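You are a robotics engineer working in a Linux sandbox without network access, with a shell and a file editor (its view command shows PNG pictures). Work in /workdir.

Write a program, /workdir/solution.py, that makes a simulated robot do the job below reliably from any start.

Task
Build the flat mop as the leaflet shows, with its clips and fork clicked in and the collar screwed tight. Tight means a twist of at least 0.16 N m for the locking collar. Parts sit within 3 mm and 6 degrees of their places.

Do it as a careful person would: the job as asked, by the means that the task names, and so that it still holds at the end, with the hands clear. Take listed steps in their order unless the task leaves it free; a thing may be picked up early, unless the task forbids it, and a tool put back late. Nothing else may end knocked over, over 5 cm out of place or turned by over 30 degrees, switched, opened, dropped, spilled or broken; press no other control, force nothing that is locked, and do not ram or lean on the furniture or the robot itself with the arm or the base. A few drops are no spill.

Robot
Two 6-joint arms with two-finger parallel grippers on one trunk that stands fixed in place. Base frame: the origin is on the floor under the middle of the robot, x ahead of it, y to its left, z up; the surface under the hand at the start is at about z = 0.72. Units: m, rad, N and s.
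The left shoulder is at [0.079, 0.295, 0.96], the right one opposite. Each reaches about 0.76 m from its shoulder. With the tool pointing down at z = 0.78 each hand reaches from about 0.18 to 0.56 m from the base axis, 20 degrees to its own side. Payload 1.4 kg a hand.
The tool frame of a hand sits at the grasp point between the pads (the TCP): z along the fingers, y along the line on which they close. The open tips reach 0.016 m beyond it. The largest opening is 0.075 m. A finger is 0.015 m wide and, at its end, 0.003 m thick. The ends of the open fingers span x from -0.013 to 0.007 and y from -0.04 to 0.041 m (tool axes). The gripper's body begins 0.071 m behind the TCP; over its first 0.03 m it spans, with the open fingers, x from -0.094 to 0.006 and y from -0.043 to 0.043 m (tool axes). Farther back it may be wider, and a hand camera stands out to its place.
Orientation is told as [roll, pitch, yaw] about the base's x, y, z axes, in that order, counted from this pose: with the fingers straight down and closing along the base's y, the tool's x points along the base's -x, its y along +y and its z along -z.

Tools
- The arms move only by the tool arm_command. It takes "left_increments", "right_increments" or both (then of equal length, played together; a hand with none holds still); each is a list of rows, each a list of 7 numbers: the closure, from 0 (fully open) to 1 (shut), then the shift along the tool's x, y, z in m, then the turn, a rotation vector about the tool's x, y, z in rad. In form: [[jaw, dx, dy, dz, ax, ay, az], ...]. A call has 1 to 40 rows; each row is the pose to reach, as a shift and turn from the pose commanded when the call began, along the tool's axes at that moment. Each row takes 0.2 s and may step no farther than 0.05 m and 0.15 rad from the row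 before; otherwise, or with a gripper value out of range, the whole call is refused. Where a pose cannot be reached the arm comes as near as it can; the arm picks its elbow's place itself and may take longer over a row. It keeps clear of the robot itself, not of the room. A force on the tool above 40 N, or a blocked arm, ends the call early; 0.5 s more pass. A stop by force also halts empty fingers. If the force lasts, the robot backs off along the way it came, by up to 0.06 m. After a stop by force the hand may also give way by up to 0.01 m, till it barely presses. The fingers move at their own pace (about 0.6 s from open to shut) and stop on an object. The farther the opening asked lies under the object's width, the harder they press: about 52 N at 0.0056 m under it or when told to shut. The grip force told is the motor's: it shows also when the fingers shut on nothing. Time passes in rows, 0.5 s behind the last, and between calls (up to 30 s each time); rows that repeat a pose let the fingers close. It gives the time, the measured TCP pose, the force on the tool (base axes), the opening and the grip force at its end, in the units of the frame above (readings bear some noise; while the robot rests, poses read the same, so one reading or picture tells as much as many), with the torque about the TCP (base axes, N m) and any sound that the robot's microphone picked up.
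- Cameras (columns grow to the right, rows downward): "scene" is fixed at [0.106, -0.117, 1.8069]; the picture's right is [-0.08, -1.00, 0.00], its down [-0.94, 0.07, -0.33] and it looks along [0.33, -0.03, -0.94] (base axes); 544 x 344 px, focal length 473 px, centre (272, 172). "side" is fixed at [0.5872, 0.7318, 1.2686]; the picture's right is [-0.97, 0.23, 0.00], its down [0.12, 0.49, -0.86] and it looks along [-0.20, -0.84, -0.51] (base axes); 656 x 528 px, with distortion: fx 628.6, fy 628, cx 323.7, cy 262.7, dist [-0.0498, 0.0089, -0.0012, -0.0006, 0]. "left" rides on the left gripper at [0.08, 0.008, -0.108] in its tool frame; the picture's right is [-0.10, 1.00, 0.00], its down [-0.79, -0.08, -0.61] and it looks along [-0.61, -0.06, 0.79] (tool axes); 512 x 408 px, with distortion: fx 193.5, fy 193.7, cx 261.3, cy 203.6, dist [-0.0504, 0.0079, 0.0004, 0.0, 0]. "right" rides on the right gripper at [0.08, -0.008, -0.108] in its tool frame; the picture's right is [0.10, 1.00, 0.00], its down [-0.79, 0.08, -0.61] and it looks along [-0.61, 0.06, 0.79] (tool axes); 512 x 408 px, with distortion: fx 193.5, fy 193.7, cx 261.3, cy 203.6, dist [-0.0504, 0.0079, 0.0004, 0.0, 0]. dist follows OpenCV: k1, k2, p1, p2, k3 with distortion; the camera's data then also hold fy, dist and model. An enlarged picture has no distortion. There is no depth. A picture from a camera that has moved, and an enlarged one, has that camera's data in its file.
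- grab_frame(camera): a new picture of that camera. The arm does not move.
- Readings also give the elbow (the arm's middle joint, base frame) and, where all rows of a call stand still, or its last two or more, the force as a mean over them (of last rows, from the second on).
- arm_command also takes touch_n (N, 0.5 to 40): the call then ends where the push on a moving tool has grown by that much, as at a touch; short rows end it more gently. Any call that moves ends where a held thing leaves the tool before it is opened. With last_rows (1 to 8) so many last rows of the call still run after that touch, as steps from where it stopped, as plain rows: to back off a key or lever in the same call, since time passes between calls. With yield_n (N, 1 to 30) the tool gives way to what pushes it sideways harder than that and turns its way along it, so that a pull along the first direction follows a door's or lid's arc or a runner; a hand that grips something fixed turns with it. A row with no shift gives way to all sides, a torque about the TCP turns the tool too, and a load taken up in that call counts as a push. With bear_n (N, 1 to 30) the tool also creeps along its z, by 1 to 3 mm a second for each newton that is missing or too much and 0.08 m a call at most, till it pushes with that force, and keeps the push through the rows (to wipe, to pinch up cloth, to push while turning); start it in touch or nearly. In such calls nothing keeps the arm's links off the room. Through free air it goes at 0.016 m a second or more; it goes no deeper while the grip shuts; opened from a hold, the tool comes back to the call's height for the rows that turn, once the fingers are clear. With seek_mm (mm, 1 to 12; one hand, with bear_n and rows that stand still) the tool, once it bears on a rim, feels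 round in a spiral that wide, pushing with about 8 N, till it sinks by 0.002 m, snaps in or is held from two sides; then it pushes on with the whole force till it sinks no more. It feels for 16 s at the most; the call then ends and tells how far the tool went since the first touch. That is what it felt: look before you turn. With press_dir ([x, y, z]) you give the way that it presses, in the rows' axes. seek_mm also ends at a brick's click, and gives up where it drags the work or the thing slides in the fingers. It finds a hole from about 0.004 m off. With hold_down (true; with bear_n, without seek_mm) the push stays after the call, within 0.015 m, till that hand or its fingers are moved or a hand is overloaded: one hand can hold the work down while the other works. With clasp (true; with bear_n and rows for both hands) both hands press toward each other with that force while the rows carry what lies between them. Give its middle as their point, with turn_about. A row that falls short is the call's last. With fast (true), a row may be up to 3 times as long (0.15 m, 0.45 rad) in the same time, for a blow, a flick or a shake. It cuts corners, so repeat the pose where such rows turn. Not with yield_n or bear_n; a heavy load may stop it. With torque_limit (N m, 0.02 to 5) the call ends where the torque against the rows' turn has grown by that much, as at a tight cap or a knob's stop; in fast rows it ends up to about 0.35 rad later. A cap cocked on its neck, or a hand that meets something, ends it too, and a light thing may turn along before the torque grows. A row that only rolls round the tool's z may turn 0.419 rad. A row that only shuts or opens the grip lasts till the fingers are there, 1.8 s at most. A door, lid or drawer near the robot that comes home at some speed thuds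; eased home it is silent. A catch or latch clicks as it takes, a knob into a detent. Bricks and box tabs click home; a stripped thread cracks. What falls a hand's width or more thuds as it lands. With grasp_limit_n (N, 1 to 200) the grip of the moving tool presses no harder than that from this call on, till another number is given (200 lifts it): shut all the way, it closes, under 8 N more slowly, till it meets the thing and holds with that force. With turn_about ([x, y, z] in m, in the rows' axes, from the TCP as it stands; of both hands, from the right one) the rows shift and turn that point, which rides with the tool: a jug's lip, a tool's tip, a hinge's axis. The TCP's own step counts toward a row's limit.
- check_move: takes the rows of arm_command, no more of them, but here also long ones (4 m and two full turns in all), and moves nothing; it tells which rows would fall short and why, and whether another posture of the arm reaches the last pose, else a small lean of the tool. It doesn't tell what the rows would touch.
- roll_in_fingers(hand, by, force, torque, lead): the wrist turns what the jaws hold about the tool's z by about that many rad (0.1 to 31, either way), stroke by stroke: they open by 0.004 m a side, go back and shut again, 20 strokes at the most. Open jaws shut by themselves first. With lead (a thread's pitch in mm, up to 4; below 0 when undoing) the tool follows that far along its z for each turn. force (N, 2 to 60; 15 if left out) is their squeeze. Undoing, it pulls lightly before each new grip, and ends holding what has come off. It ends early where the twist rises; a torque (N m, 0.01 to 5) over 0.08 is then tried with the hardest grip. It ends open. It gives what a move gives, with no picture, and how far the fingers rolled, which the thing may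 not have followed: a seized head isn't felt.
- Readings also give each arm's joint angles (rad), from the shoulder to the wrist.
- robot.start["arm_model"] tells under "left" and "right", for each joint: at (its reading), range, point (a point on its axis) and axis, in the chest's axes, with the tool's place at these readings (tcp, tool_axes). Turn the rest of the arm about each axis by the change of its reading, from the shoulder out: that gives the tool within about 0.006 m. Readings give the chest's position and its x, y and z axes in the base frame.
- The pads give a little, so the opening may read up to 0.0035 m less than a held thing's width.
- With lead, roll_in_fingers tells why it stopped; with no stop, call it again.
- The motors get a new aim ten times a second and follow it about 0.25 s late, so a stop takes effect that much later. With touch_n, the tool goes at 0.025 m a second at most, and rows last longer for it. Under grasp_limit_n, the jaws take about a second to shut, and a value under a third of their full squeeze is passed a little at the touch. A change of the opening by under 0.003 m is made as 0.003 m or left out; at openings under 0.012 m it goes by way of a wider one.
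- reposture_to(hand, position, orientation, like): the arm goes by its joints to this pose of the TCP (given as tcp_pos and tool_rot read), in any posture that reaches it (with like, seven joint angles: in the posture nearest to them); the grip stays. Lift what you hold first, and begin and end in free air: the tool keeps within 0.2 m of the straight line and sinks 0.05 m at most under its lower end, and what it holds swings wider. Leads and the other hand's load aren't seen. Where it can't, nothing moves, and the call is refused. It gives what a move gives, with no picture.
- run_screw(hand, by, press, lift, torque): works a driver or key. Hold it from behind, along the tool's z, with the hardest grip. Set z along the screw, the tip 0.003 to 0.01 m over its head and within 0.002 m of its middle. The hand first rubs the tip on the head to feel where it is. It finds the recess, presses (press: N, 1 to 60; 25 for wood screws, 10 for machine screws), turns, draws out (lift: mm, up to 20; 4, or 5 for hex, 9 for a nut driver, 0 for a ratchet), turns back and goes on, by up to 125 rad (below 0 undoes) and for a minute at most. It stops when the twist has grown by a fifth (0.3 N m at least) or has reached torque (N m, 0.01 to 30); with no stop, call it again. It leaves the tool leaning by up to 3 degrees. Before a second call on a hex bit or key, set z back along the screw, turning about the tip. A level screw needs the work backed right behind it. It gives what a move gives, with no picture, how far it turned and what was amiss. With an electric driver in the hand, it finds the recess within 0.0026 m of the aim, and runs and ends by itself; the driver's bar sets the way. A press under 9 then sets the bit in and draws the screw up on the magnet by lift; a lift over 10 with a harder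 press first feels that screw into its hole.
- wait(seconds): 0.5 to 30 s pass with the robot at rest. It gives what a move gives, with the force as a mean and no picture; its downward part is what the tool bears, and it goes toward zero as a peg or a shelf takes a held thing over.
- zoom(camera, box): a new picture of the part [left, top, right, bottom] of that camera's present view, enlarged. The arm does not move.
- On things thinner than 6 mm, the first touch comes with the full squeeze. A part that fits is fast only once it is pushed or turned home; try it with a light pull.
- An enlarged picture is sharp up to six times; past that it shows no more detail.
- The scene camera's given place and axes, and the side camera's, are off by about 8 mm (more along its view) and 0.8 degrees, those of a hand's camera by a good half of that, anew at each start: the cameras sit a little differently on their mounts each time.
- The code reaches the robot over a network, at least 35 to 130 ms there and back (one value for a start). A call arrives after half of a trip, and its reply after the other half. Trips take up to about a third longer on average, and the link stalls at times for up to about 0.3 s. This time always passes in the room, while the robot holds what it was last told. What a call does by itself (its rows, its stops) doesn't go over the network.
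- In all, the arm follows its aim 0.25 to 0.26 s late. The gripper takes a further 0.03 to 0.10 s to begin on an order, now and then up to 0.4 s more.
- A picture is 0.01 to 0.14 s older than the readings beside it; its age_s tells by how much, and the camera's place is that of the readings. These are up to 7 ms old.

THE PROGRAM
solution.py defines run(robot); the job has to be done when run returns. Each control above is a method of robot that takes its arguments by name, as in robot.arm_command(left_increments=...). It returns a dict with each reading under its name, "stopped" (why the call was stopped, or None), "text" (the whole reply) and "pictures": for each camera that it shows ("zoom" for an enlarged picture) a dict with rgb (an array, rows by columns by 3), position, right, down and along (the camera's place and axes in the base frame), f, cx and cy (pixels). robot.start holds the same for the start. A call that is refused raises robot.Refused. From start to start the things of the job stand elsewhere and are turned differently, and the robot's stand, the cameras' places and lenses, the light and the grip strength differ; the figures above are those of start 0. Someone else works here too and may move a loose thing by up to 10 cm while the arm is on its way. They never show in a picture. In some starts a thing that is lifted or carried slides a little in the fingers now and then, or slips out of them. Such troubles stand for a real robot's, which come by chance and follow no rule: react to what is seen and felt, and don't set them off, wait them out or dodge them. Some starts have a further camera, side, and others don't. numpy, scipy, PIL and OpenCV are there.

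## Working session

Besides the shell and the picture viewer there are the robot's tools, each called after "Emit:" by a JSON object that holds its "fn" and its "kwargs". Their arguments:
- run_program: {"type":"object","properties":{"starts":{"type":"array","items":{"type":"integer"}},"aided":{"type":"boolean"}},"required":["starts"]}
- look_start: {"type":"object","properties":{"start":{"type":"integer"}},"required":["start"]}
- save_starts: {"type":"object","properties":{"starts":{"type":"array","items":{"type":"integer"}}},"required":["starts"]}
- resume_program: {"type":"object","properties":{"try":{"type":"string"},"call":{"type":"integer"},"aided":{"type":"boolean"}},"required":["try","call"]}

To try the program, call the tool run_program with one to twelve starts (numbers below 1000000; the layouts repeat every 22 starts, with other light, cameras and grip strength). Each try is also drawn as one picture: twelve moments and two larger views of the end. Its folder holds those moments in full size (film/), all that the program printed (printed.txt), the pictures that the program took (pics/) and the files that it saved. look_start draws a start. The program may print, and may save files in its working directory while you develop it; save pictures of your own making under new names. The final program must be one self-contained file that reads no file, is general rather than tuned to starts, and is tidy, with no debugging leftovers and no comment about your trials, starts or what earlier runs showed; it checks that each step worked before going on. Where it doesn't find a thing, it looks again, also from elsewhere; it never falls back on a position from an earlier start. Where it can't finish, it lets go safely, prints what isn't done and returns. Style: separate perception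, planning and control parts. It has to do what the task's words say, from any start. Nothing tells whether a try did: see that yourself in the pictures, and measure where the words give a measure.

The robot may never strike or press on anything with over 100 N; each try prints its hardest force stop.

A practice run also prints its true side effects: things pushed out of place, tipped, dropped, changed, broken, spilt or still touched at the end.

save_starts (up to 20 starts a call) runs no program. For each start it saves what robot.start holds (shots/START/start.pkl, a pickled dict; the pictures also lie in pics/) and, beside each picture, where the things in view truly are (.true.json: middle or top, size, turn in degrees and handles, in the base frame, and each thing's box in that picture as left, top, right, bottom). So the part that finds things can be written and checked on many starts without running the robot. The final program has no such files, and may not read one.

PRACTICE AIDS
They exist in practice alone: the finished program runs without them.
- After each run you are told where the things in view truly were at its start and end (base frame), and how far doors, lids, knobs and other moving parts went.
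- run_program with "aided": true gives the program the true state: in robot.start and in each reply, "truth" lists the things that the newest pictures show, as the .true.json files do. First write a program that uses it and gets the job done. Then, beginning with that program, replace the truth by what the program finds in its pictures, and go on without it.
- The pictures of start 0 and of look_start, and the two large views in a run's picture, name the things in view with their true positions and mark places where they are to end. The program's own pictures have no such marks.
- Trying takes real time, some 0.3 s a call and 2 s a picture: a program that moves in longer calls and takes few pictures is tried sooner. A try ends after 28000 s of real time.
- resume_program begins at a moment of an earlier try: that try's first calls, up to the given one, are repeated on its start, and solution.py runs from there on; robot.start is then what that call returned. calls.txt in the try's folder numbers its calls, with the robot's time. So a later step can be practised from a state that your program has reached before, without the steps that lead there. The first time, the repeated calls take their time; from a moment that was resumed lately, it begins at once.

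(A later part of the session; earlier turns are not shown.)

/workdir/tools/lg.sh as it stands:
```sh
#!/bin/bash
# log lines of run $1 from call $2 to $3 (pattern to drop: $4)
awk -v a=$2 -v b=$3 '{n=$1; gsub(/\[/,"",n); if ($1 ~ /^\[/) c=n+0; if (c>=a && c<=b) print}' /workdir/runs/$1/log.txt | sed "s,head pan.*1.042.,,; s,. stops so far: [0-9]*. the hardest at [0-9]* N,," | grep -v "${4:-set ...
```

```bash
cd /workdir; tools/lg.sh 062_start67 345 400 "settle\|CHECKPOINT\|PRINT\|lead\|fused" | head -60; echo; tools/lg.sh 062_start71 243 275 "settle\|CHECKPOINT\|PRINT\|lead\|fused" | head -30
```

```text
[345] pick miss [0.73 -1.33 2.39]
[346] pick miss [-0.74 2.7 -1.71]
[347] cmd right 1 {} F [0.8 1.4 1.3] T [-0.03 0.05 0.02] w 14.8 | 
[349] slid? 0.842 0.846 [-0.33 -0.07 -0.14] -1.701
[349] load 0.90 0.89 n109 [0.44 -0.18 -0.92 -0.02 -0.23 -0.38] err [-10.9 -1.3 0.7] true [0.421, -0.106, 0.751] yaw -59.0 tilt 1
[349] plan r14 cost 0.602 at [0.42 0.03 0.78] spare 65
[352] slid? 0.906 0.952 [-1.71 0.15 2.21] -1.979
[352] load 0.95 0.93 n43 [-0.48 -0.06 -0. 0.1 0.15 -0.04] err [-7.8 3.3 1.5] true [0.463, 0.023, 0.756] yaw 4.0 tilt 0
[353] plate 0.85 0.91 n273 err [-7.8 3.2 0.7] true [0.397, 0.024, 0.729] yaw 4.0 tilt 0 yaw 4.0
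[353] line 0 [-5.57 5.01 -4.55] [0.51 -0.93 0.67]
[357] slid? 0.542 0.621 [-6.01 -0.11 7.43] -0.475
[357] slid? 0.542 0.737 [-0.6 -0.08 0.12] 3.296
[357] load 1.00 0.95 n19 [-0.6 -0.08 0.12 0.08 3.3 0.] err [-8.2 2. 2.] true [0.457, 0.029, 0.761] yaw 4.0 tilt 1
[358] plate 0.90 0.88 n288 err [-8.2 2.1 0.] true [0.397, 0.024, 0.729] yaw 4.0 tilt 0 yaw 4.0
[358] line 1 [0.08 -0.53 3.14] [-0.03 -3.34 -0.22]
[365] slid? 0.223 0.223 [-0.09 0. -0.07] -0.001
[365] slid? 0.223 0.223 [-0.09 0. -0.07] -0.001
[365] load 1.00 0.88 n6 [-0.09 0. -0.07 -0. -0. 0.] err [-8.7 1.4 2.] true [0.458, 0.03, 0.762] yaw 4.0 tilt 4
[365] TROUBLE the pin is not seen in the fingers 
[371] plate 0.69 0.90 n253 
[373] plate 0.80 0.91 n232 err [-10.2 1.2 1.9] true [0.397, 0.024, 0.729] yaw 4.0 tilt 0 yaw 3.4
[381] search stand [0.72]
[381] search collar [0.64]
[381] found tube 0.650 [0.41 -0.32 0.83] err [-13.3 -2.6 0.2] true [0.426, -0.32, 0.834] yaw -110.0 tilt 0
[381] found collar 0.636 [0.55 -0.29 0.73] err [-12.1 -4.3 0.6] true [0.562, -0.285, 0.733] yaw -62.0 tilt 0
[381] found stand 0.717 [0.41 -0.32 0.75] err [-13. -2.2 0.2] true [0.426, -0.32, 0.745] yaw -110.0 tilt 0
[381] found leaflet 0.721 [0.79 -0.42 0.86] 
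[381] wall -0.690
[384] plate 0.83 0.87 n221 err [-11.8 0.3 0.3] true [0.397, 0.024, 0.729] yaw 4.0 tilt 0 yaw 3.8
[385] SEATED socket [1.04 1.36 0.48 1.09 -0.45 -1.35] 0.840 err [-12.3 0.2 -0.4] true [0.398, 0.024, 0.783] yaw 4.0 tilt 0
[385] plan r18,l11,l11 cost 3.139 at [0.37 -0.09 0.74] spare 203
[389] slid? 0.758 0.756 [0.66 0.07 -0.88] -1.803
[389] load 0.82 0.87 n109 [0.25 0.1 -0.13 -0.19 -0.17 -0.36] err [-10.8 -0.1 1.7] true [0.36, -0.106, 0.748] yaw 30.0 tilt 4
[392] down [-0.73 0.18 -0.12] [1.2 1.1 -4.6]
[394] cmd right 1 {} F [-0.5 0.2 0.8] T [-0.04 -0.03 -0.02] w 31.9 | 
[396] thing 0.94 0.94 n132 pin err [-10.4 0. -0.1] true [0.361, -0.104, 0.728] yaw 30.0 tilt 0 yaw -149.9
[396] plan l11,l11 cost 0.491 at [0.37 -0.09 0.74] spare 35
[398] cmd left 1 {} F [-1.7 0.4 0.4] T [0.02 -0.03 -0.02] w 35.8 | 

[243] cmd left 1 {} F [-1.6 1.4 2.5] T [0.07 0.02 -0.01] w 59.4 | 
[245] thing 0.55 0.77 n137 fork err [-3.6 -8.6 -3.1] true [0.425, 0.103, 0.742] yaw -29.0 tilt 0 yaw -28.8
[245] plan l-38,l52 cost 3.231 at [0.42 0.08 0.75] spare 72
[246] cmd left 1 {} F [0.3 -0.9 -1.] T [0.01 -0.01 0.] w 63.4 | 
[249] thing 0.45 0.56 n142 fork err [3.7 3.8 -9.7] true [0.425, 0.103, 0.742] yaw -29.0 tilt 0 yaw 152.5
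[249] TROUBLE the fork is not where it was 
[253] plate 0.82 0.98 n284 
[255] plate 0.81 0.97 n253 err [2.6 0.5 0.2] true [0.408, -0.107, 0.729] yaw -167.0 tilt 0 yaw 12.6
[263] search stand [0.72]
[263] search collar [0.57 0.21]
[263] search pin [0.74]
[263] search fork [0.48 0.33 0.24 0.21 0.2]
[263] search socket [0.71]
[263] found tube 0.650 [0.48 -0.28 0.83] err [2.7 1.2 0.3] true [0.481, -0.281, 0.834] yaw -56.0 tilt 0
[263] found collar 0.575 [0.31 -0.24 0.73] err [2.1 0.6 0.7] true [0.305, -0.239, 0.733] yaw -25.0 tilt 0
[263] found pin 0.743 [0.62 -0.09 0.73] err [2.4 0.4 -0.1] true [0.613, -0.089, 0.728] yaw -143.0 tilt 0
[263] found fork 0.478 [0.43 0.1 0.74] err [1.3 -1.1 0.1] true [0.425, 0.103, 0.742] yaw -29.0 tilt 0
[263] found socket 0.709 [0.65 -0.3 0.76] err [1.5 0.3 0.2] true [0.645, -0.304, 0.759] yaw -56.0 tilt 0
[263] found stand 0.716 [0.48 -0.28 0.75] err [2.2 0.8 0.3] true [0.481, -0.281, 0.745] yaw -56.0 tilt 0
[263] found leaflet 0.782 [0.82 -0.37 0.86] 
[263] wall -0.633
[263] plan l18,l18 cost 0.515 at [0.43 0.1 0.76] spare 117
[264] cmd left 1 {} F [1.2 0.5 0.9] T [0. 0.04 0.04] w 63.4 | 
[268] thing 0.99 0.85 n173 fork err [0.6 -0.3 -0.6] true [0.425, 0.103, 0.742] yaw -29.0 tilt 0 yaw 150.7
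[270] pick miss [0.29 -1.42 0.7]
[271] pick miss [-0.89 1.67 -0.37]
[272] pick miss [1.36 -0.35 0.17]
[273] cmd left 1 {} F [-1.6 1.1 -0.7] T [0. -0.05 0.] w 42.7 | 
[275] slid? 0.872 0.894 [0.27 -0.01 -0.45] -0.595
[275] load 0.96 0.84 n149 [0.24 -0.02 -0.45 0.11 -0.33 0.14] err [1. -1.2 0.1] true [0.42, 0.105, 0.764] yaw -29.0 tilt 1
```

```bash
cd /workdir; cat src/a_geometry.py src/b_kinematics.py src/c_models.py
```

```text
"""Builds the flat mop with two arms: clips, fork, socket, pin, tube and collar.

The file has four parts: geometry and part models, perception, planning and control.
Poses are 4 x 4 matrices; units are m, rad, N and s.
"""
import itertools
import re
from contextlib import contextmanager, nullcontext, suppress
from copy import copy
from dataclasses import dataclass, field, replace
from functools import cached_property

import cv2
import numpy as np
from scipy.sparse.csgraph import dijkstra
from scipy.spatial import ConvexHull
from scipy.spatial.distance import cdist
from scipy.spatial.transform import Rotation

MM = 1e-3
DEG = np.pi / 180
X, Y, Z = np.eye(3)
TABLE_Z = 0.72


class Trouble(Exception):
    """A step did not work out; the message says how."""


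# =============================================================================
# Geometry
# =============================================================================

def unit(v):
    v = np.asarray(v, float)
    return v / np.maximum(np.linalg.norm(v, axis=-1, keepdims=True), 1e-12)


def rot(vector):
    return cv2.Rodrigues(np.asarray(vector, float))[0]


def rotvec(R):
    return Rotation.from_matrix(R).as_rotvec()


def pose(R=None, p=(0, 0, 0)):
    T = np.eye(4)
    if R is not None:
        T[:3, :3] = R
    T[:3, 3] = p
    return T


def shift(v):
    return pose(None, v)


def turn(vector, about=(0, 0, 0)):
    R = rot(vector)
    return pose(R, about - R @ about)


def inv(T):
    return pose(T[:3, :3].T, -T[:3, :3].T @ T[:3, 3])


def apply(T, points):
    return np.asarray(points) @ T[:3, :3].T + T[:3, 3]


def nudge(T, step):
    """T shifted by step[:3] and turned about its own origin by step[3:], in the outer axes."""
    return pose(rot(step[3:]) @ T[:3, :3], T[:3, 3] + step[:3])


def gap(A, B):
    """The step that nudges A onto B."""
    return np.r_[B[:3, 3] - A[:3, 3], rotvec(B[:3, :3] @ A[:3, :3].T)]


def between(A, B, share):
    return nudge(A, gap(A, B) * share)


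def angle(a, b):
    return np.arccos(np.clip(unit(a) @ unit(b), -1, 1))


def wrap(a, period=2 * np.pi):
    return (a + period / 2) % period - period / 2


def ramp(x, low, high):
    return np.clip((x - low) / (high - low), 0, 1)


def heading(v):
    return np.arctan2(v[1], v[0])


def align(a, b):
    """The least rotation that takes direction a onto b."""
    axis = np.cross(a, b)
    if np.linalg.norm(axis) < 1e-9:
        axis = np.cross(a, X if abs(a[0]) < 0.9 else Y)
    return rot(unit(axis) * angle(a, b))


def frame_along(axis, origin=(0, 0, 0)):
    return pose(align(Z, axis), origin)


def transforms(R, p):
    """Poses (..., 4, 4) from rotations (..., 3, 3) and places (..., 3)."""
    T = np.zeros(np.broadcast_shapes(np.shape(R)[:-2], np.shape(p)[:-1]) + (4, 4))
    T[..., :3, :3], T[..., :3, 3], T[..., 3, 3] = R, p, 1
    return T


def spins(axis, angles):
    """Rotations (..., 3, 3) about one axis."""
    K = np.cross(np.eye(3), axis)
    a = np.asarray(angles, float)[..., None, None]
    return np.eye(3) + np.sin(a) * K + (1 - np.cos(a)) * K @ K


class Solid:
    """A convex body, kept as its corners and its bounding planes."""

    def __init__(self, corners, planes=None):
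        self.corners = np.asarray(corners, float)
        if planes is None:
            planes = ConvexHull(self.corners).equations
            planes = planes[np.unique(np.round(planes, 6), axis=0, return_index=True)[1]]
        self.planes = planes
        self.low, self.high = self.corners.min(axis=0), self.corners.max(axis=0)

    def moved(self, T):
        return Solid(apply(T, self.corners), self.planes @ inv(T))

    def grown(self, margin):
        solid = Solid(self.corners, self.planes - (0, 0, 0, margin))
        solid.low, solid.high = self.low - margin, self.high + margin
        return solid

    def crossed(self, eye, points, margin=0.0):
        """Whether the line of sight from eye to each point runs through the body."""
        height = self.planes[:, :3] @ eye + self.planes[:, 3] - margin
        slope = (points - eye) @ self.planes[:, :3].T
        slope[np.abs(slope) < 1e-12] = 1e-12
        at = -height / slope
        enter = np.where(slope < 0, at, 0).max(axis=1)
        leave = np.where(slope > 0, at, 1).min(axis=1)
        return np.maximum(enter, 0) < np.minimum(leave, 1)

    def distance(self, points):
        """A lower bound of each point's distance from the body; below zero inside."""
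        return (points @ self.planes[:, :3].T + self.planes[:, 3]).max(axis=-1)

    def edges(self):
        """Both ends of every edge and the normals of the two faces that meet in it."""
        hull = ConvexHull(self.corners)
        normals = hull.equations[:, :3]
        face, corner = np.nonzero(hull.neighbors > np.arange(len(normals))[:, None])
        other = hull.neighbors[face, corner]
        bent = (normals[face] * normals[other]).sum(axis=1) < 0.9999
        ends = [self.corners[hull.simplices[face, (corner + k) % 3]][bent] for k in (1, 2)]
        return ends[0], ends[1], normals[face][bent], normals[other][bent]

    def skin(self, spacing):
        """Points spread over the surface about that far apart, with their normals."""
        hull = ConvexHull(self.corners)
        a, b, c = self.corners[hull.simplices].transpose(1, 0, 2)
        area = np.cumsum(np.linalg.norm(np.cross(b - a, c - a), axis=1)) / 2
        k = np.arange(int(area[-1] / spacing**2) + 1) + 0.5
        face = np.searchsorted(area, k / len(k) * area[-1])
        u, v = np.sqrt(k * 0.7548777 % 1)[:, None], (k * 0.5698403 % 1)[:, None]
        return a[face] * (1 - u) + b[face] * u * (1 - v) + c[face] * u * v, hull.equations[face, :3]

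    def cloud(self, spacing):
        return np.vstack([self.corners, self.skin(spacing)[0]])


def hidden(solids, eye, points, margin=0.0):
    """Whether any of the solids lies between the eye and each point."""
    result = np.zeros(len(points), bool)
    for solid in solids:
        result |= solid.crossed(eye, points, margin)
    return result


def box(low, high):
    return Solid(list(itertools.product(*zip(low, high))))


def ring(radius, z, count=32):
    a = (np.arange(count) + 0.5) * 2 * np.pi / count
    return np.c_[radius * np.cos(a), radius * np.sin(a), np.full(count, z)]


def drum(profile, frame=np.eye(4), count=32):
    """A round convex body about the frame's z from (radius, z) pairs."""
    return Solid(apply(frame, np.vstack([ring(r, z, count) for r, z in profile])))


# =============================================================================
# The arms' kinematics
# =============================================================================

HANDS = ("left", "right")
ARM_BASE = {"left": np.array([0.06, 0.3, 0.96]), "right": np.array([0.06, -0.3, 0.96])}
TOOL_DOWN = np.diag([-1.0, 1.0, -1.0])
SHOULDER_OUT, UPPER_ARM, FOREARM, FOREARM_BEND = 0.02, 0.264, 0.25224, 0.24017
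WRIST_LINK = 0.074
WRIST_IN_TOOL = np.array([-0.044, 0.0, -0.1663])
JOINT_AXES = np.array([Z, Y, Y, Y, X, Z])
JOINT_STIFFNESS = np.array([80.0, 80, 80, 12, 12, 12])
JOINT_LOW = np.array([-2.58, -1.535, FOREARM_BEND, -1.535, -1.535, -2.059])
JOINT_HIGH = np.array([2.58, 2.059, 3.054, 1.535, 1.535, 2.059])


def tool_pose(p, yaw=0.0, tilt=0.0):
    """Fingers closing level; a positive tilt points them along the yaw with the camera below."""
    return pose(rot(Z * yaw) @ rot(-Y * tilt) @ TOOL_DOWN, p)


def links(hand, q):
    """The frames (..., 7, 4, 4) behind each of the six joints and at the tool, for angles (..., 6)."""
    offsets = (ARM_BASE[hand], SHOULDER_OUT * X, UPPER_ARM * Z, FOREARM * rot(-Y * FOREARM_BEND)[:, 2],
               WRIST_LINK * Z, 0 * Z)
    frames = [np.eye(4)]
    for k, (offset, axis) in enumerate(zip(offsets, JOINT_AXES)):
        frames.append(frames[-1] @ transforms(spins(axis, q[..., k]), offset))
    return np.stack(frames[1:] + [frames[-1] @ shift(-WRIST_IN_TOOL)], axis=-3)


def forward(hand, q):
    return links(hand, np.asarray(q))[..., -1, :, :]


def give(hand, q, point, force):
    """By how much the joints' aims must lead them for the hand to exert this force at a point."""
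    frames = links(hand, q)[:6]
    axes = (frames[:, :3, :3] @ JOINT_AXES[..., None])[..., 0]
    return (axes * np.cross(point - frames[:, :3, 3], force)).sum(axis=1) / JOINT_STIFFNESS


def inverse(hand, T):
    """Elbow-up joint angles for poses (..., 4, 4), and the spare reach."""
    R = T[..., :3, :3]
    wrist = T[..., :3, 3] + R @ WRIST_IN_TOOL - ARM_BASE[hand]
    q0 = np.arctan2(wrist[..., 1], wrist[..., 0])
    out = np.stack([np.cos(q0), np.sin(q0), 0 * q0], axis=-1)
    side = np.stack([-np.sin(q0), np.cos(q0), 0 * q0], axis=-1)
    lateral = np.einsum("...i,...ij->...j", side, R)
    pitch = wrap(np.arctan2((out * R[..., 2]).sum(-1), R[..., 2, 2]) - 2.4) + 2.4
    r = np.hypot(wrist[..., 0], wrist[..., 1]) - SHOULDER_OUT - WRIST_LINK * np.sin(pitch)
    h = wrist[..., 2] - WRIST_LINK * np.cos(pitch)
    span = np.hypot(r, h)
    bend = np.arccos(np.clip((span**2 - UPPER_ARM**2 - FOREARM**2) / (2 * UPPER_ARM * FOREARM), -1, 1))
    q1 = np.arctan2(r, h) - np.arctan2(FOREARM * np.sin(bend), UPPER_ARM + FOREARM * np.cos(bend))
    q2 = bend + FOREARM_BEND
    q = np.stack([q0, q1, q2, pitch - q1 - q2, -np.arcsin(np.clip(lateral[..., 2], -1, 1)),
                  np.arctan2(lateral[..., 0], lateral[..., 1])], axis=-1)
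    return q, np.minimum(UPPER_ARM + FOREARM - span, span - 0.095)
# =============================================================================
# Models of the parts and the hands
# =============================================================================

COLOURS = TEAL, YELLOW, RED, DARK, GREY, WOOD, METAL, CLOTH = range(8)
ALONG_X, QUARTER_TURN = rot(Y * np.pi / 2), turn(Z * np.pi / 2)


@dataclass
class Shape:
    """What a camera can see of a rigid thing: convex solids with their colours, their edges and their skin.

    An edge sample has the columns: point, tangent, the normals of its two faces, rounding, colour.
    A skin sample has: point, normal, colour.
    """
    solids: list
    colours: list
    edges: np.ndarray
    skin: np.ndarray

    def moved(self, T):
        edges, skin = self.edges.copy(), self.skin.copy()
        for samples, vectors in ((edges, 4), (skin, 2)):
            for k in range(vectors):
                samples[:, 3 * k:3 * k + 3] = samples[:, 3 * k:3 * k + 3] @ T[:3, :3].T
            samples[:, :3] += T[:3, 3]
        return Shape([solid.moved(T) for solid in self.solids], self.colours, edges, skin)

    def __add__(self, other):
        return Shape(self.solids + other.solids, self.colours + other.colours,
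                     np.vstack([self.edges, other.edges]), np.vstack([self.skin, other.skin]))

    def faceless(self, margin=0.0):
        return Shape([solid.grown(margin) for solid in self.solids], self.colours, self.edges[:0], self.skin[:0])

    @property
    def corners(self):
        return np.vstack([solid.corners for solid in self.solids])


def sample_lines(a, b, spacing):
    """Points along the lines from a to b, and the line that each one belongs to."""
    counts = np.maximum(1, np.round(np.linalg.norm(b - a, axis=1) / spacing)).astype(int)
    line = np.repeat(np.arange(len(a)), counts)
    share = np.concatenate([(np.arange(n) + 0.5) / n for n in counts])
    return a[line] + (b - a)[line] * share[:, None], line


def body(colour, solids, rounding=0.8 * MM, spacing=2.5 * MM):
    edges, skin = [], []
    for solid in solids:
        a, b, left, right = solid.edges()
        points, line = sample_lines(a, b, spacing)
        left, right = left[line], right[line]
        core = points - rounding * (left + right) / (1 + np.maximum((left * right).sum(1, keepdims=True), 0))
        edges.append(np.c_[core, unit(b - a)[line], left, right, np.tile([rounding, colour], (len(line), 1))])
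        points, normals = solid.skin(1.6 * spacing)
        skin.append(np.c_[points, normals, np.full(len(points), colour)])
    return Shape(list(solids), [colour] * len(solids), np.vstack(edges), np.vstack(skin))


def rim(colour, outline, frame, spacing=2.5 * MM):
    """The edge of an opening in the face whose normal is the frame's z."""
    following = np.roll(outline, -1, axis=0)
    points, line = sample_lines(outline, following, spacing)
    edges = np.c_[points, unit(following - outline)[line], np.tile([*Z, *Z, 0, colour], (len(line), 1))]
    return Shape([], [], edges, np.zeros((0, 7))).moved(frame)


def mm(*values):
    return np.array(values, float) * MM


def mm_box(x, y, z):
    return box(*mm(x, y, z).T)


def mm_drum(*profile, frame=np.eye(4), count=32):
    return drum(mm(*profile), frame, count)


def cross_hole(colour, radius, x, z):
    """The mouth of a hole along x, in the face that looks away from the middle."""
    return rim(colour, ring(radius * MM, 0, 16), pose(rot(Y * np.sign(x) * np.pi / 2), mm(x, 0, z)))


PLATE_TOP = 18 * MM
CLIP_HOLES = mm((95, 23, 0), (95, -23, 0), (-95, 23, 0), (-95, -23, 0))
CLIP_STEM, CLIP_HEIGHT = mm(9, 19)
RECESS_DEPTH, FORK_BASE, FORK_HALF, FORK_HEIGHT, HINGE_HEIGHT = mm(9, 14.3, 21.5, 43.8, 32.8)
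SOCKET_HEIGHT, SOCKET_BORE, SOCKET_THREAD, SOCKET_HOLE = mm(78, 40, 17.5, 18.5)
PIN_LENGTH, TUBE_LENGTH, COLLAR_HEIGHT, STAND_HEIGHT, STAND_FLOOR = mm(46, 212, 27, 50, 8)
COLLAR_GRIP, COLLAR_LIP, COLLAR_WIDTH = mm(11, 21, 39)


def plate_shape():
    corners = [ring(12.2 * MM, z * MM) + mm(x, y, 0) for x in (-117.5, 117.5) for y in (-35.2, 35.2) for z in (0, -11.5)]
    shape = body(TEAL, [Solid(np.vstack(corners))], 0.3 * MM, 4 * MM)
    for hole in CLIP_HOLES:
        shape += rim(TEAL, ring(7.9 * MM, 0, 16), shift(hole))
    recess = mm((22.5, 17.5, 0), (-22.5, 17.5, 0), (-22.5, -17.5, 0), (22.5, -17.5, 0))
    shape += rim(TEAL, recess, np.eye(4), 4 * MM)
    cloth = mm_box((-135, 135), (-52.5, 52.5), (-18, -12.5))
    return shape + Shape([cloth], [CLOTH], shape.edges[:0], shape.skin[:0])


def clip_shape():
    return body(YELLOW, [mm_drum((5.7, 0), (7.1, 1.4), (7.1, 9)), mm_drum((14, 9), (14, 16.8), (12, 19))], 0.2 * MM)


def fork_shape():
    solids = [mm_box((-21.5, 21.5), (-16.4, 16.4), (0, 14.3))]
    holes = []
    for side in (-1, 1):
        top = [(10.9 * np.cos(a), 32.9 + 10.9 * np.sin(a)) for a in np.linspace(0, np.pi, 11)]
        profile = top + [(-10.9, 14.3), (10.9, 14.3)]
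        solids.append(Solid(mm(*[(side * x, y, z) for x in (12.5, 21.6) for y, z in profile])))
        solids.append(mm_box((-12.6, 12.6), (side * 13.8, side * 16.6), (14.3, 19.5)))
        outer = cross_hole(DARK, 3.7, 21.6, 32.8)
        holes += [outer.moved(turn(Z * np.pi * (side < 0))), outer.moved(turn(Z * np.pi * (side < 0)) @ shift(mm(-34.1, 0, 0)))]
    return sum(holes, body(DARK, solids))


def socket_shape():
    shape = body(GREY, [mm_box((-11.8, 11.8), (-11, 11), (0, 33.4)), mm_drum((16, 33.4), (16, 60.3)),
                        mm_drum((14.15, 60.3), (14.15, 78))], 0.5 * MM)
    shape += rim(GREY, ring(11.5 * MM, 0), shift(Z * SOCKET_HEIGHT))
    return shape + cross_hole(GREY, 3.2, 11.8, 18.2) + cross_hole(GREY, 3.2, -11.8, 18.2)


def pin_shape():
    shaft = mm_drum((2.45, 0), (2.45, 43.6), (0.8, 46), frame=pose(ALONG_X), count=16)
    return body(RED, [mm_box((-23.8, 0), (-7.9, 7.9), (-7.9, 7.9))], 1.5 * MM, 2 * MM) + body(RED, [shaft], 0, 2 * MM)


def tube_shape():
    return (body(METAL, [mm_drum((11, 0), (11, 190))], 0.3 * MM, 4 * MM)
            + body(DARK, [mm_drum((8, 190), (8, 210), (6.2, 212))], 0.3 * MM))


def knob_shape():
    """The end of the knob on the tube, which is all that shows of it through the collar."""
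    shape = body(DARK, [mm_drum((8, -22), (8, -2), (6.2, 0))], 0.1 * MM, 1.5 * MM)
    return replace(shape, edges=shape.edges[shape.edges[:, 2] > -3 * MM], skin=shape.skin[shape.skin[:, 2] > -3 * MM])


def collar_shape():
    shape = body(RED, [mm_drum((19.6, 0), (19.6, 20.4)), mm_drum((18.1, 20.4), (18.1, 27))], 1 * MM)
    return (shape + rim(RED, ring(12.3 * MM, 0), shift(Z * COLLAR_HEIGHT))
            + rim(RED, ring(14.7 * MM, 0), turn(X * np.pi)))


def stand_shape():
    return body(WOOD, [mm_box((-35, 35), (-35, 35), (0, 50))], 0.3 * MM, 4 * MM)


def leaflet_shape():
    """The leaning sheet with its large picture of the plate, which lies over the origin."""
    def sheet(colour, sides, ends, lift):
        return body(colour, [Solid(mm(*[(0.516 * s - 24 - lift + d, y, 0.855 * s) for s in ends for y in sides
                                        for d in (0, 0.5)]))], 0, 8 * MM)

    prop = Solid(mm(*[(x, y, z) for x, z in ((-23, 0), (137, 265), (170, 0)) for y in (-108, 312)]))
    paper, picture = sheet(CLOTH, (-108, 312), (0, 310), 0), sheet(TEAL, (-86, 86), (14, 80), 1)
    return picture + Shape([prop], [CLOTH], paper.edges, paper.skin[::12])


FINGER_TIP = mm((5.8, 16, 2.8), (-5.3, 16, 1.7), (-21.5, -3, 3.8), (5.7, -3, 6.3))
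FINGER_MIDDLE = mm((5.7, -3, 6.3), (-21.5, -3, 3.8), (-43, -30, 15), (6, -30, 17))
FINGER_ROOT = mm((6, -30, 17), (-43, -30, 15), (-94, -55, 22), (-94, -66, 22), (7, -66, 22), (7, -55, 22))
FINGERS = [[Solid([(x, side * y, z) for x, z, thickness in profile for y in (0, thickness)])
            for profile in (FINGER_TIP, FINGER_MIDDLE, FINGER_ROOT)] for side in (-1, 1)]
FINGER_REACH, WIDEST, FINGER_GAP = mm(16, 75, 20)
PADS, CAMERA = mm((0, 0, 11), (80, 0, -108))
HAND_BODY = [mm_box((-94, 6), (-43, 43), (-87, -58)), mm_box((-94, -70), (-20, 20), (-110, -87)),
             mm_drum((30, -190), (30, -87), frame=shift(mm(-44, 0, 0)), count=12),
             mm_box((-14, 78), (-12, 12), (-130, -114)),
             mm_box((-16, 16), (-23, 23), (-14, 14)).moved(pose(rot(-Y * 37 * DEG), mm(91, 0, -121)))]
FINGER_CLOUDS = [np.vstack([solid.cloud(9 * MM) for solid in finger]) for finger in FINGERS]
BODY_CLOUD = np.vstack([solid.cloud(14 * MM) for solid in HAND_BODY])


def finger_solids(width):
    return [solid.moved(shift(Y * side * width / 2)) for side, finger in zip((-1, 1), FINGERS) for solid in finger]


def hand_cloud(width):
    return np.vstack([BODY_CLOUD, FINGER_CLOUDS[0] - Y * width / 2, FINGER_CLOUDS[1] + Y * width / 2])


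def fingertips_shape(width):
    shape = body(DARK, finger_solids(width)[::3], 0, 1.2 * MM)
    shape.edges = shape.edges[shape.edges[:, 2] > FINGER_TIP[:, 1].min() + 0.5 * MM]
    return shape


def resting(shape, R):
    """The pose in which the shape, turned by R, lies on the table over the origin."""
    corners = shape.corners @ R.T
    middle = (corners.min(axis=0) + corners.max(axis=0)) / 2
    return pose(R, (-middle[0], -middle[1], TABLE_Z - corners[:, 2].min()))


@dataclass
class Grasp:
    """The tool's pose in a part's frame, the part's width between the pads, and how much less it is liked."""
    tool: np.ndarray
    width: float
    cost: float = 0.0


def pinches(point, axis, width, cost=0.0, short=0.0):
    """Grasps of a point of a part along a closing axis, from every side; the pads may stop short of it (all in mm)."""
    R = align(Y, axis) @ spins(Y, np.arange(0, 360, 3.75) * DEG)
    return [Grasp(T, width * MM, cost) for T in transforms(R, mm(*point) - R @ (PADS + short * MM * Z))]


@dataclass(eq=False)
class Kind:
    """A kind of part: its shape, how it can lie on the table and how it can be held.

    Its first rest is the usual one. It looks the same after a turn by the period about its z (0: any turn).
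    """
    name: str
    shape: Shape
    colour: int
    period: float
    rests: list
    grasps: list = field(default_factory=list)
    centred: bool = True

    def __post_init__(self):
        self.rests = [resting(self.shape, rot(vector)) if self.centred else shift(TABLE_Z * Z) for vector in self.rests]
        corners = self.shape.corners
        self.middle = (corners.min(axis=0) + corners.max(axis=0)) / 2
        self.radius = np.linalg.norm(corners - self.middle, axis=1).max()
        self.hull = Solid(corners)
        self.cloud = np.vstack([solid.cloud(10 * MM) for solid in self.shape.solids])
        self.twins = transforms(spins(Z, np.arange(0, 6.28, self.period or 15 * DEG)), 0 * Z)
        self.grasps = [grasp for grasp in self.grasps if min(
            solid.distance(apply(grasp.tool, BODY_CLOUD)).min() for solid in self.shape.solids) > 8 * MM]

    def twin_near(self, T, other):
        """The pose that looks like T and is turned least from the other."""
        R = T[:3, :3].T @ other[:3, :3]
        spin = np.arctan2(R[1, 0] - R[0, 1], R[0, 0] + R[1, 1])
        return T @ turn(Z * (spin - wrap(spin, self.period) if self.period else spin))


UPRIGHT, ON_SIDE, ON_END, UPSIDE_DOWN = 0 * X, X * np.pi / 2, Y * np.pi / 2, X * np.pi
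PLATE = Kind("plate", plate_shape(), TEAL, np.pi, [UPRIGHT])
LEAFLET = Kind("leaflet", leaflet_shape(), TEAL, 2 * np.pi, [UPRIGHT], centred=False)
STAND = Kind("stand", stand_shape(), WOOD, np.pi / 2, [UPRIGHT])
CLIP = Kind("clip", clip_shape(), YELLOW, 0, [UPRIGHT, UPSIDE_DOWN, ON_SIDE, X * 52.7 * DEG],
            pinches((0, 0, 17.5), Y, 28) + pinches((0, 0, 19), Y, 28, 0.3) + pinches((0, 0, 10.5), Y, 28, 1.5))
FORK = Kind("fork", fork_shape(), DARK, np.pi, [ON_SIDE, UPRIGHT, ON_END],
            pinches((0, 0, 27), X, 43) + pinches((17, 0, 22), Z, 44, 2) + pinches((17, 0, 22), -Z, 44, 2))
SOCKET = Kind("socket", socket_shape(), GREY, np.pi, [UPRIGHT, UPSIDE_DOWN, ON_SIDE, ON_END],
              [grasp for a in range(0, 180, 30) for grasp in pinches((0, 0, 47), rot(Z * a * DEG) @ X, 32)])
PIN = Kind("pin", pin_shape(), RED, 2 * np.pi, [UPRIGHT],
           [grasp for sign in (1, -1) for grasp in pinches((-14, 0, 2), sign * Y, 16) + pinches((-12, 0, 0), sign * X, 24, 4, 9)])
TUBE = Kind("tube", tube_shape(), DARK, 0, [ON_SIDE],
            pinches((0, 0, 100), Y, 22) + pinches((0, 0, 135), Y, 22, 0.3) + pinches((0, 0, 170), Y, 22, 0.6))
COLLAR = Kind("collar", collar_shape(), RED, 0, [UPRIGHT, UPSIDE_DOWN, ON_SIDE], pinches((0, 0, 11), Y, 39))


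def thumbs(point, way, yaws, width=0, hinge=Y):
    """Poses of the tool whose fingertips, that far apart, push a point of a part along a way (mm and degrees).

    The tool tilts about one of its axes, which stays level.
    """
    R = (spins(Z, np.array(yaws) * DEG)[:, None] @ TOOL_DOWN @ spins(hinge, np.arange(-50, 51, 5) * DEG)).reshape(-1, 3, 3)
    tips = mm(*itertools.product((-5.5, 5.5), (-3, 3), (0,)), *itertools.product((-12, 5.5), (-4, 4), (-8,)))
    places = mm(*point) - np.outer((way @ R @ tips.T).max(axis=1), way) - R @ (FINGER_REACH * Z)
    return [Grasp(T, width * MM) for T in transforms(R, places)]


@dataclass
class Step:
    """A step of the leaflet: the part's seats in the plate's frame, the way in (in its own axes) and how deep.

    The part counts as in if it is seen no more than the slack short of its seat. One that may need a last push
    also has the ways to give it one.
    """
    kind: Kind
    seats: list
    way: np.ndarray
    depth: float
    slack: float
    presses: list = ()


FORK_SEAT = shift(-RECESS_DEPTH * Z)
SOCKET_SEAT = FORK_SEAT @ shift(FORK_BASE * Z)
TUBE_SEAT = SOCKET_SEAT @ shift((SOCKET_HEIGHT - SOCKET_BORE) * Z)
COLLAR_SEAT = SOCKET_SEAT @ shift((SOCKET_HEIGHT - SOCKET_THREAD) * Z)
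DROOP = shift(-1.2 * MM * Z) @ turn(-11 * DEG * Y)
PIN_SEATS = [turn(Z * a) @ FORK_SEAT @ shift((-FORK_HALF, 0, HINGE_HEIGHT)) for a in (0, np.pi)]
CLIP_SEATS = [shift(hole - CLIP_STEM * Z) for hole in CLIP_HOLES]
STEPS = [*[Step(CLIP, CLIP_SEATS, -Z, CLIP_STEM, 2 * MM, thumbs((0, 0, 19), -Z, [0]))] * 4,
         Step(FORK, [FORK_SEAT], -Z, RECESS_DEPTH, 1.5 * MM, thumbs((0, 0, 43.8), -Z, [90], 31)),
         Step(SOCKET, [SOCKET_SEAT], -Z, FORK_HEIGHT - FORK_BASE, 3.3 * MM,
              [Grasp(grasp.tool, grasp.width + FINGER_GAP) for grasp in SOCKET.grasps]),
         Step(PIN, PIN_SEATS, X, PIN_LENGTH, 2.8 * MM, thumbs((-23.8, 0, -3), X, range(0, 360, 15))),
         Step(TUBE, [TUBE_SEAT], -Z, SOCKET_BORE, 8 * MM),
         Step(COLLAR, [COLLAR_SEAT], -Z, TUBE_SEAT[2, 3] + TUBE_LENGTH - COLLAR_SEAT[2, 3], 25 * MM)]
STEP_OF = {step.kind: step for step in STEPS}
LEVELLING = Step(PIN, PIN_SEATS, -Z, 0, 0, thumbs((-17, 0, 7.9), -Z, np.r_[45:136:9, 225:316:9], 0, X))
```

```bash
cd /workdir; cat src/d_perception.py src/e_calibration.py
```

```text
# =============================================================================
# Perception: fitting shapes to pictures
# =============================================================================

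CLEAR_COLOURS = (TEAL, YELLOW, RED, WOOD)
OUTLINE_DOUBT = 0.07 * MM


def sample(image, uv):
    """The image's values at pixel places (..., 2)."""
    flat = uv.reshape(-1, 2).astype(np.float32)
    grid = np.resize(flat, (-(-max(len(flat), 1) // 1024), 1024, 2))
    values = cv2.remap(image, grid, None, cv2.INTER_LINEAR, borderMode=cv2.BORDER_REPLICATE)
    return values.reshape((-1,) + image.shape[2:])[:len(flat)].reshape(uv.shape[:-1] + image.shape[2:])


def thinned(count, most):
    return np.unique(np.linspace(0, count - 1, min(count, most)).astype(int))


def chroma(rgb):
    """Logarithms of red and of blue against green."""
    logs = np.log(rgb + 2.0)
    return logs[..., 0] - logs[..., 1], logs[..., 2] - logs[..., 1]


class View:
    """An undistorted picture with its camera's pose, the table's chroma in it and the solids that block it."""

    def __init__(self, rgb, camera, f, centre, table_chroma, blockers=()):
        self.image = cv2.GaussianBlur(rgb.astype(np.float32), (0, 0), 0.8)
        self.camera, self.f, self.centre = camera, f, np.asarray(centre, float)
        self.table_chroma, self.blockers = table_chroma, list(blockers)

    @property
    def eye(self):
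        return self.camera[:3, 3]

    def project(self, points):
        local = (points - self.eye) @ self.camera[:3, :3]
        return self.centre + self.f * local[..., :2] / np.maximum(local[..., 2:], 1e-3)

    def shows(self, uv, border=3):
        return ((uv > border) & (uv < np.array(self.image.shape[1::-1]) - 1 - border)).all(axis=-1)

    def scale(self, point):
        """Pixels for each metre at that point."""
        return self.f / max((point - self.eye) @ self.camera[:3, 2], 0.02)

    @cached_property
    def tints(self):
        """Red and blue against the table's, and the brightness against the picture's, as logarithms."""
        smooth = cv2.GaussianBlur(self.image, (0, 0), 0.9)
        red, blue = chroma(smooth)
        light = np.log(smooth.mean(axis=2) + 2)
        return red - self.table_chroma[0], blue - self.table_chroma[1], light - np.percentile(light[::8, ::8], 70)

    @cached_property
    def likeness(self):
        """For each colour, how much each pixel looks like it, from 0 to 1."""
        red, blue, light = self.tints
        teal, scarlet = ramp(-red, 0.25, 0.5), ramp(red, 0.42, 0.65) * ramp(blue, -0.45, -0.25)
        yellow = ramp(-blue - red, 0.3, 0.55) * (1 - scarlet) * ramp(-blue, 0.2, 0.45)
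        plain = (1 - teal) * (1 - ramp(red, 0.15, 0.35))
        maps = {TEAL: teal, YELLOW: yellow, RED: scarlet,
                DARK: plain * ramp(blue - red, 0.05, 0.2) * ramp(-light, 0.25, 0.6),
                GREY: plain * ramp(blue - red, 0.0, 0.13) * ramp(light, -1.1, -0.6),
                WOOD: ramp(red - blue, 0.22, 0.4) * ramp(red, 0.08, 0.17) * (1 - scarlet) * (1 - yellow),
                METAL: plain * ramp(blue - red, -0.2, -0.05), CLOTH: plain}
        return [maps[colour].astype(np.float32) for colour in COLOURS]

    def like(self, colours, uv):
        """The likeness at pixel places (n, ..., 2) to each one's own colour (n)."""
        result = np.zeros(uv.shape[:-1], np.float32)
        for colour in np.unique(colours):
            result[colours == colour] = sample(self.likeness[colour], uv[colours == colour])
        return result

    @cached_property
    def edge_field(self):
        """Thin edges as vectors of their doubled angle, longer where they are clearer."""
        dx, dy = (cv2.Sobel(self.image, cv2.CV_32F, *order, scale=1 / 4) for order in ((1, 0), (0, 1)))
        doubled = np.dstack([(dx * dx - dy * dy).sum(axis=2), 2 * (dx * dy).sum(axis=2)])
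        power = np.linalg.norm(doubled, axis=2) + 1e-6
        strength = np.sqrt(power) / (self.image.mean(axis=2) + 25)
        ridge = strength > 0.85 * cv2.dilate(strength, np.ones((3, 3)))
        return doubled * (ridge * ramp(strength, 0.04, 0.16) / power)[..., None]


@dataclass
class Edges:
    """The edge samples of a shape that one view shows, in the shape's frame and in the picture."""
    points: np.ndarray
    uv: np.ndarray
    across: np.ndarray
    colour: np.ndarray
    outline: np.ndarray
    weight: np.ndarray
    outside: np.ndarray


def visible_edges(shape, T, view, blockers=(), most=400):
    eye = apply(inv(T), view.eye)
    ray = unit(eye - shape.edges[:, :3])
    a, b = (shape.edges[:, 6:9] * ray).sum(axis=1), (shape.edges[:, 9:12] * ray).sum(axis=1)
    flat = (shape.edges[:, 6:9] * shape.edges[:, 9:12]).sum(axis=1)
    contour, opening = a * b < 0, flat > 0.9999
    crease = (np.minimum(a, b) > 0.17) & (opening | (flat < 0.85))
    keep = np.flatnonzero((contour | crease) & (np.abs((shape.edges[:, 3:6] * ray).sum(axis=1)) < 0.96))
    keep = keep[view.shows(view.project(apply(T, shape.edges[keep, :3])))]
    keep = keep[thinned(len(keep), most)]
    core, tangent, left, right, rest = np.split(shape.edges[keep], [3, 6, 9, 12], axis=1)
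    a, b, contour, opening, flat = a[keep, None], b[keep, None], contour[keep], opening[keep], flat[keep, None]
    normal = unit(np.where(contour[:, None], left * np.abs(b) + right * np.abs(a), left + right))
    points, colour = core + rest[:, :1] * normal, rest[:, 1].astype(int)
    sharp = core + rest[:, :1] * (left + right) / (1 + np.maximum(flat, 0))
    world = apply(T, points)
    seen = ~hidden(shape.solids, eye, sharp + 0.1 * MM * normal, -0.03 * MM)
    seen &= ~hidden([*view.blockers, *blockers], view.eye, world + unit(view.eye - world) * 2.5 * MM, 1 * MM)
    seen &= (colour != DARK) | ~hidden(view.blockers, view.eye, 3 * world - 2 * view.eye, 1 * MM)
    outside = points + 2 * MM * normal
    outline = contour.copy()
    for solid, its_colour in zip(shape.solids, shape.colours):
        outline &= (colour != its_colour) | ~solid.crossed(eye, 3 * (points + 1 * MM * normal) - 2 * eye)
    uv = view.project(world)
    along = unit(view.project(apply(T, points + 0.1 * MM * tangent)) - uv)
    across = np.c_[-along[:, 1], along[:, 0]]
    across *= np.where(((view.project(apply(T, outside)) - uv) * across).sum(axis=1) < 0, -1, 1)[:, None]
    weight = np.where(outline | opening, 1.0, 0.35)
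    return Edges(*(column[seen] for column in (points, uv, across, colour, outline, weight, outside)))


def visible_skin(shape, T, view, blockers=(), most=120):
    """Points of the skin that the view shows, in the shape's frame, and their colours."""
    eye = apply(inv(T), view.eye)
    facing = (unit(eye - shape.skin[:, :3]) * shape.skin[:, 3:6]).sum(axis=1)
    skin = shape.skin[facing > 0.15 + 0.7 * (np.arange(len(facing)) * 0.618 % 1)]
    skin = skin[view.shows(view.project(apply(T, skin[:, :3])))]
    skin = skin[thinned(len(skin), most)]
    seen = ~hidden(shape.solids, eye, skin[:, :3] + 0.2 * MM * skin[:, 3:6])
    seen &= ~hidden([*view.blockers, *blockers], view.eye, apply(T, skin[:, :3]), 0.5 * MM)
    return skin[seen, :3], skin[seen, 6].astype(int)


def trace(view, edges, reach):
    """For each sample, the likeliest picture edge within reach pixels across it: its place and clearness."""
    reach = int(np.clip(np.ceil(reach), 2, 40))
    steps = np.arange(-reach - 3, reach + 4)
    lines = edges.uv[:, None] + steps[:, None] * edges.across[:, None]
    along = np.c_[edges.across[:, 1], -edges.across[:, 0]][:, None]
    profile = sum(sample(view.image, lines + side * along) for side in (-2.6, -1.3, 0, 1.3, 2.6)) / 5
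    slope = np.linalg.norm(profile[:, 2:] - profile[:, :-2], axis=2)[:, 1:-1]
    before, here, after = slope[:, :-2], slope[:, 1:-1], slope[:, 2:]
    contrast = here / (profile[:, 3:-3].mean(axis=2) + 25)
    like = view.like(edges.colour, lines)
    inner, outer = like[:, :-6], like[:, 6:]
    doubt = np.where(np.isin(edges.colour, CLEAR_COLOURS), 0.08, 0.45)[:, None]
    fitting = doubt + (1 - doubt) * inner * np.where(edges.outline[:, None], 1 - 0.9 * outer, outer)
    merit = ((here >= before) & (here > after)) * contrast / (contrast + 0.15) * fitting
    best = (merit * np.exp(-(steps[3:-3] / reach) ** 2)).argmax(axis=1)
    before, here, after, contrast, fitting, merit = (
        column[np.arange(len(best)), best] for column in (before, here, after, contrast, fitting, merit))
    offset = steps[3:-3][best] + np.clip((before - after) / (2 * np.minimum(before - 2 * here + after, -1e-6)), -0.5, 0.5)
    clearness = (merit > 0) * ramp(contrast, 0.03, 0.11) * ramp(fitting, 0, 0.45)
    return edges.uv + offset[:, None] * edges.across, clearness


def belief(shifts, turns, axes=np.eye(3)):
    """The information on a pose that is known within these spreads along and about the given axes."""
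    both = np.kron(np.eye(2), axes)
    return both @ np.diag(1 / np.r_[np.broadcast_to(shifts, 3), np.broadcast_to(turns, 3)] ** 2) @ both.T


@dataclass
class Fit:
    """A shape's pose from pictures; the pictures' own information on it and how well they bear it out."""
    pose: np.ndarray
    information: np.ndarray
    support: float
    colour: float
    count: int

    @property
    def score(self):
        return self.support * (0.4 + 0.6 * self.colour) * min(1.0, self.count / 25)


NO_FIT = Fit(np.eye(4), np.zeros((6, 6)), 0.0, 0.0, 0)


def fit_edges(shape, T, views, prior, reach=3 * MM, blockers=(), expected=None):
    """Moves the shape from T onto the views' edges; the prior holds it near the expected pose."""
    expected = T if expected is None else expected
    middle = shape.corners.mean(axis=0)
    reaches = [reach, reach]
    while reaches[-1] > 0.9 * MM:
        reaches.append(reaches[-1] * 0.6)
    for reach in reaches + reaches[-1:]:
        found = []
        for view in views:
            edges = visible_edges(shape, T, view, blockers)
            if len(edges.points):
                scale = view.scale(apply(T, middle))
                found.append((view, edges, scale, *trace(view, edges, reach * scale)))
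        for _ in range(3):
            information, pull, agreed, total, count = np.zeros((6, 6)), np.zeros(6), 0.0, 1e-9, 0
            for view, edges, scale, targets, clearness in found:
                world = apply(T, edges.points)
                local = (world - view.eye) @ view.camera[:3, :3]
                miss = ((targets - view.project(world)) * edges.across).sum(axis=1)
                slope = np.c_[edges.across, -(edges.across * local[:, :2]).sum(axis=1) / local[:, 2]]
                slope = slope * view.f / local[:, 2:] @ view.camera[:3, :3].T
                jacobian = np.c_[slope, np.cross(world - T[:3, 3], slope)]
                swelling = edges.outline * scale
                spread = np.hypot(0.35, 0.25 * reach * scale)
                weight = edges.weight * clearness / (1 + (miss / (2 * spread)) ** 2) ** 2 / (3 * spread**2)
                coupling = jacobian.T @ (weight * swelling)
                firmness = weight @ swelling**2 + 1 / OUTLINE_DOUBT**2
                information += jacobian.T @ (jacobian * weight[:, None]) - np.outer(coupling, coupling) / firmness
                pull += jacobian.T @ (weight * miss) - coupling * (weight @ (swelling * miss)) / firmness
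                agreed += edges.weight @ (clearness * (np.abs(miss) < np.hypot(0.9, 0.5 * MM * scale)))
                total, count = total + edges.weight.sum(), count + len(miss)
            T = nudge(T, np.linalg.solve(information + prior, pull + prior @ gap(T, expected)))
    likes = [np.zeros(1)]
    for view in views:
        points, colours = visible_skin(shape, T, view, blockers)
        likes.append(view.like(colours, view.project(apply(T, points))))
    return Fit(T, information, agreed / total, float(np.concatenate(likes).mean()), count)


def match(shape, poses, offsets, view, grain, blockers=(), keep=3):
    """The few poses, each shifted by one of the offsets, that look most like the view, for a grid of that grain."""
    blur = max(0.55 * grain * view.scale(apply(poses[0], shape.corners.mean(axis=0))), 0.7)
    edge_field = cv2.GaussianBlur(view.edge_field, (0, 0), blur) * max(1.0, 1.3 * blur)
    ranked = []
    for T in poses:
        edges = visible_edges(shape, T, view, blockers, most=140)
        skin, colours = visible_skin(shape, T, view, blockers, most=50)
        if len(edges.points) < 12 or not len(skin) or not edges.outline.any():
            continue
        doubled = np.c_[edges.across[:, 0] ** 2 - edges.across[:, 1] ** 2, 2 * edges.across.prod(axis=1)]
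        beside = (edges.points + (edges.outside - edges.points) * grain / (2 * MM))[edges.outline][::2]
        on_edges, inside, outside = (view.project(apply(T, points)[:, None] + offsets)
                                     for points in (edges.points, skin, beside))
        lines = np.minimum((sample(edge_field, on_edges) * doubled[:, None]).sum(axis=2), 1)
        merit = (edges.weight @ (lines * view.shows(on_edges, 0)) / edges.weight.sum()
                 + (view.like(colours, inside) * view.shows(inside, 0)).mean(axis=0)
                 - 0.7 * view.like(edges.colour[edges.outline][::2], outside).mean(axis=0))
        ranked += [(merit[k], shift(offsets[k]) @ T) for k in np.argsort(-merit)[:6]]
    best = []
    for _, T in sorted(ranked, key=lambda item: -item[0]):
        steps = [gap(T, other) for other in best]
        if all(np.linalg.norm(step[:3]) > 2.5 * grain or np.linalg.norm(step[3:]) > 0.4 for step in steps):
            best.append(T)
            if len(best) == keep:
                break
    return best


def disc(radius, grain, u=X, v=Y):
    """Offsets on a grid in the plane of u and v."""
    steps = np.arange(-int(radius / grain), int(radius / grain) + 1) * grain
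    a, b = (column.ravel() for column in np.meshgrid(steps, steps))
    return (np.outer(a, u) + np.outer(b, v))[np.hypot(a, b) <= radius]


def find_leaning(kind, T, view, radius, blockers):
    """The best fit of a part that may be propped up on something, within the radius of a pose."""
    step, middle = min(8 * MM / kind.radius, 15 * DEG), apply(T, kind.middle)
    poses = [turn(tip, middle) @ T for tip in (0 * Z, *ring(step, 0, 6), *ring(2 * step, 0, 12))]
    offsets = np.vstack([disc(radius, 2.5 * MM) + z * Z for z in mm(-9, 0, 9)])
    prior = belief((0.02, 0.02, 6 * MM), (step / 2, step / 2, 0.3))
    return max((fit_edges(kind.shape, start, [view], prior, 4 * MM, blockers)
                for start in [T] + match(kind.shape, poses, offsets, view, 2.5 * MM, blockers, keep=4)), key=lambda fit: fit.score)


def rest_poses(kind, place, rests=None):
    """Ways in which a part may lie with its middle, or the tube with its knob, over a place, turned in small steps."""
    poses, (step, off) = [], (4 * DEG, -0.095) if kind is TUBE else (12 * DEG, 0)
    for rest in kind.rests[:rests]:
        period = kind.period if abs(rest[2, 2]) > 0.99 else 2 * np.pi
        poses += [shift((*place[:2], 0)) @ turn(Z * a) @ rest @ shift(off * Z) for a in np.arange(0, max(period, 0.01), step)]
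    return poses


def find_near(kind, poses, view, radius, doubt=1.0, blockers=()):
    """The best fit of a part on the table within the radius of these poses; doubt widens the camera's errors."""
    grain = max(kind.radius / 12, 2 * MM)
    prior = belief((0.02, 0.02, 1.5 * MM * doubt), (0.4 * DEG * doubt, 0.4 * DEG * doubt, 0.3))
    starts = match(kind.shape, poses, disc(radius, grain), view, grain, blockers)
    fits = [fit_edges(kind.shape, T, [view], prior, 1.6 * grain, blockers) for T in starts]
    return max(fits, key=lambda fit: fit.score, default=replace(NO_FIT, pose=poses[0]))
# =============================================================================
# Perception: where the hands truly are
# =============================================================================

def fit_fingertips(view, width):
    """Where the open fingers are in a view whose camera is given in the tool's frame."""
    shape, (right, down, along) = fingertips_shape(width), view.camera[:3, :3].T
    offsets = np.vstack([disc(15 * MM, 1.5 * MM, right, down) + depth * along for depth in mm(*range(-18, 19, 3))])
    fits = [fit_edges(shape, T, [view], belief(6 * MM, 0.4 * DEG), 2.5 * MM, expected=np.eye(4))
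            for T in match(shape, [np.eye(4)], offsets, view, 2 * MM)]
    return max(fits, key=lambda fit: fit.support)


class Calibration:
    """A Kalman filter on the arms' errors, fed with the plate as seen from the hands.

    For each arm it holds six joint offsets, the shift and lean of its base and the error of its flange;
    the last three entries are the plate's x, y and heading.
    """
    ARM_SPREAD = np.r_[0.009, 0.009, 0.009, 0.04, 0.025, 0.045, mm(6, 3, 3), 0.008, 0.008, mm(1.5, 1, 1.5), [0.005] * 3]
    SIGHT_SPREAD = np.r_[[0.9 * MM] * 3, [0.0035] * 3]

    def __init__(self):
        self.state = np.zeros(2 * len(self.ARM_SPREAD) + 3)
        self.spread = np.diag(np.r_[self.ARM_SPREAD, self.ARM_SPREAD, 1, 1, 1] ** 2)

    def errors(self, hand, state=None):
        return (self.state if state is None else state)[:-3].reshape(2, -1)[HANDS.index(hand)]

    def ends(self, hand, state=None):
        """The errors of an arm's base and of its flange, as poses."""
        errors = self.errors(hand, state)
        return shift(errors[6:9]) @ turn(np.r_[errors[9:11], 0], ARM_BASE[hand]), nudge(np.eye(4), errors[11:])

    def tool(self, hand, reading, state=None):
        """The tool's true pose at a reading."""
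        base, flange = self.ends(hand, state)
        return base @ forward(hand, inverse(hand, reading)[0] + self.errors(hand, state)[:6]) @ flange

    def posture(self, hand, tools):
        """The joint readings at which the tool truly has these poses (..., 4, 4), and the spare reach."""
        base, flange = self.ends(hand)
        q, spare = inverse(hand, inv(base) @ tools @ inv(flange))
        return q - self.errors(hand)[:6], spare

    def plate(self, state=None):
        x, y, yaw = (self.state if state is None else state)[-3:]
        return pose(rot(Z * yaw), (x, y, TABLE_Z + PLATE_TOP))

    def loosen_plate(self, spread, T=None):
        """Lets the plate have moved by about that far, to the pose T if one is given."""
        self.spread[-3:, -3:] += np.diag([spread, spread, spread / 0.1]) ** 2
        if T is not None:
            self.state[-3:] = T[0, 3], T[1, 3], heading(T[:3, 0])

    def update(self, hand, reading, fit):
        """Takes in a fit of the plate that was made with the present state."""
        in_tool = inv(self.tool(hand, reading)) @ fit.pose
        noise = np.linalg.inv(fit.information + belief(0.05, 0.3)) * 4 + np.diag(self.SIGHT_SPREAD**2)

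        def miss(state):
            return gap(self.plate(state), self.tool(hand, reading, state) @ in_tool)

        state = self.state
        for _ in range(2):
            now = miss(state)
            slope = np.array([miss(state + 1e-5 * e) - now for e in np.eye(len(state))]).T / 1e-5
            gain = self.spread @ slope.T @ np.linalg.inv(slope @ self.spread @ slope.T + noise)
            state = self.state - gain @ (now + slope @ (self.state - state))
        self.state, self.spread = state, self.spread - gain @ slope @ self.spread
```

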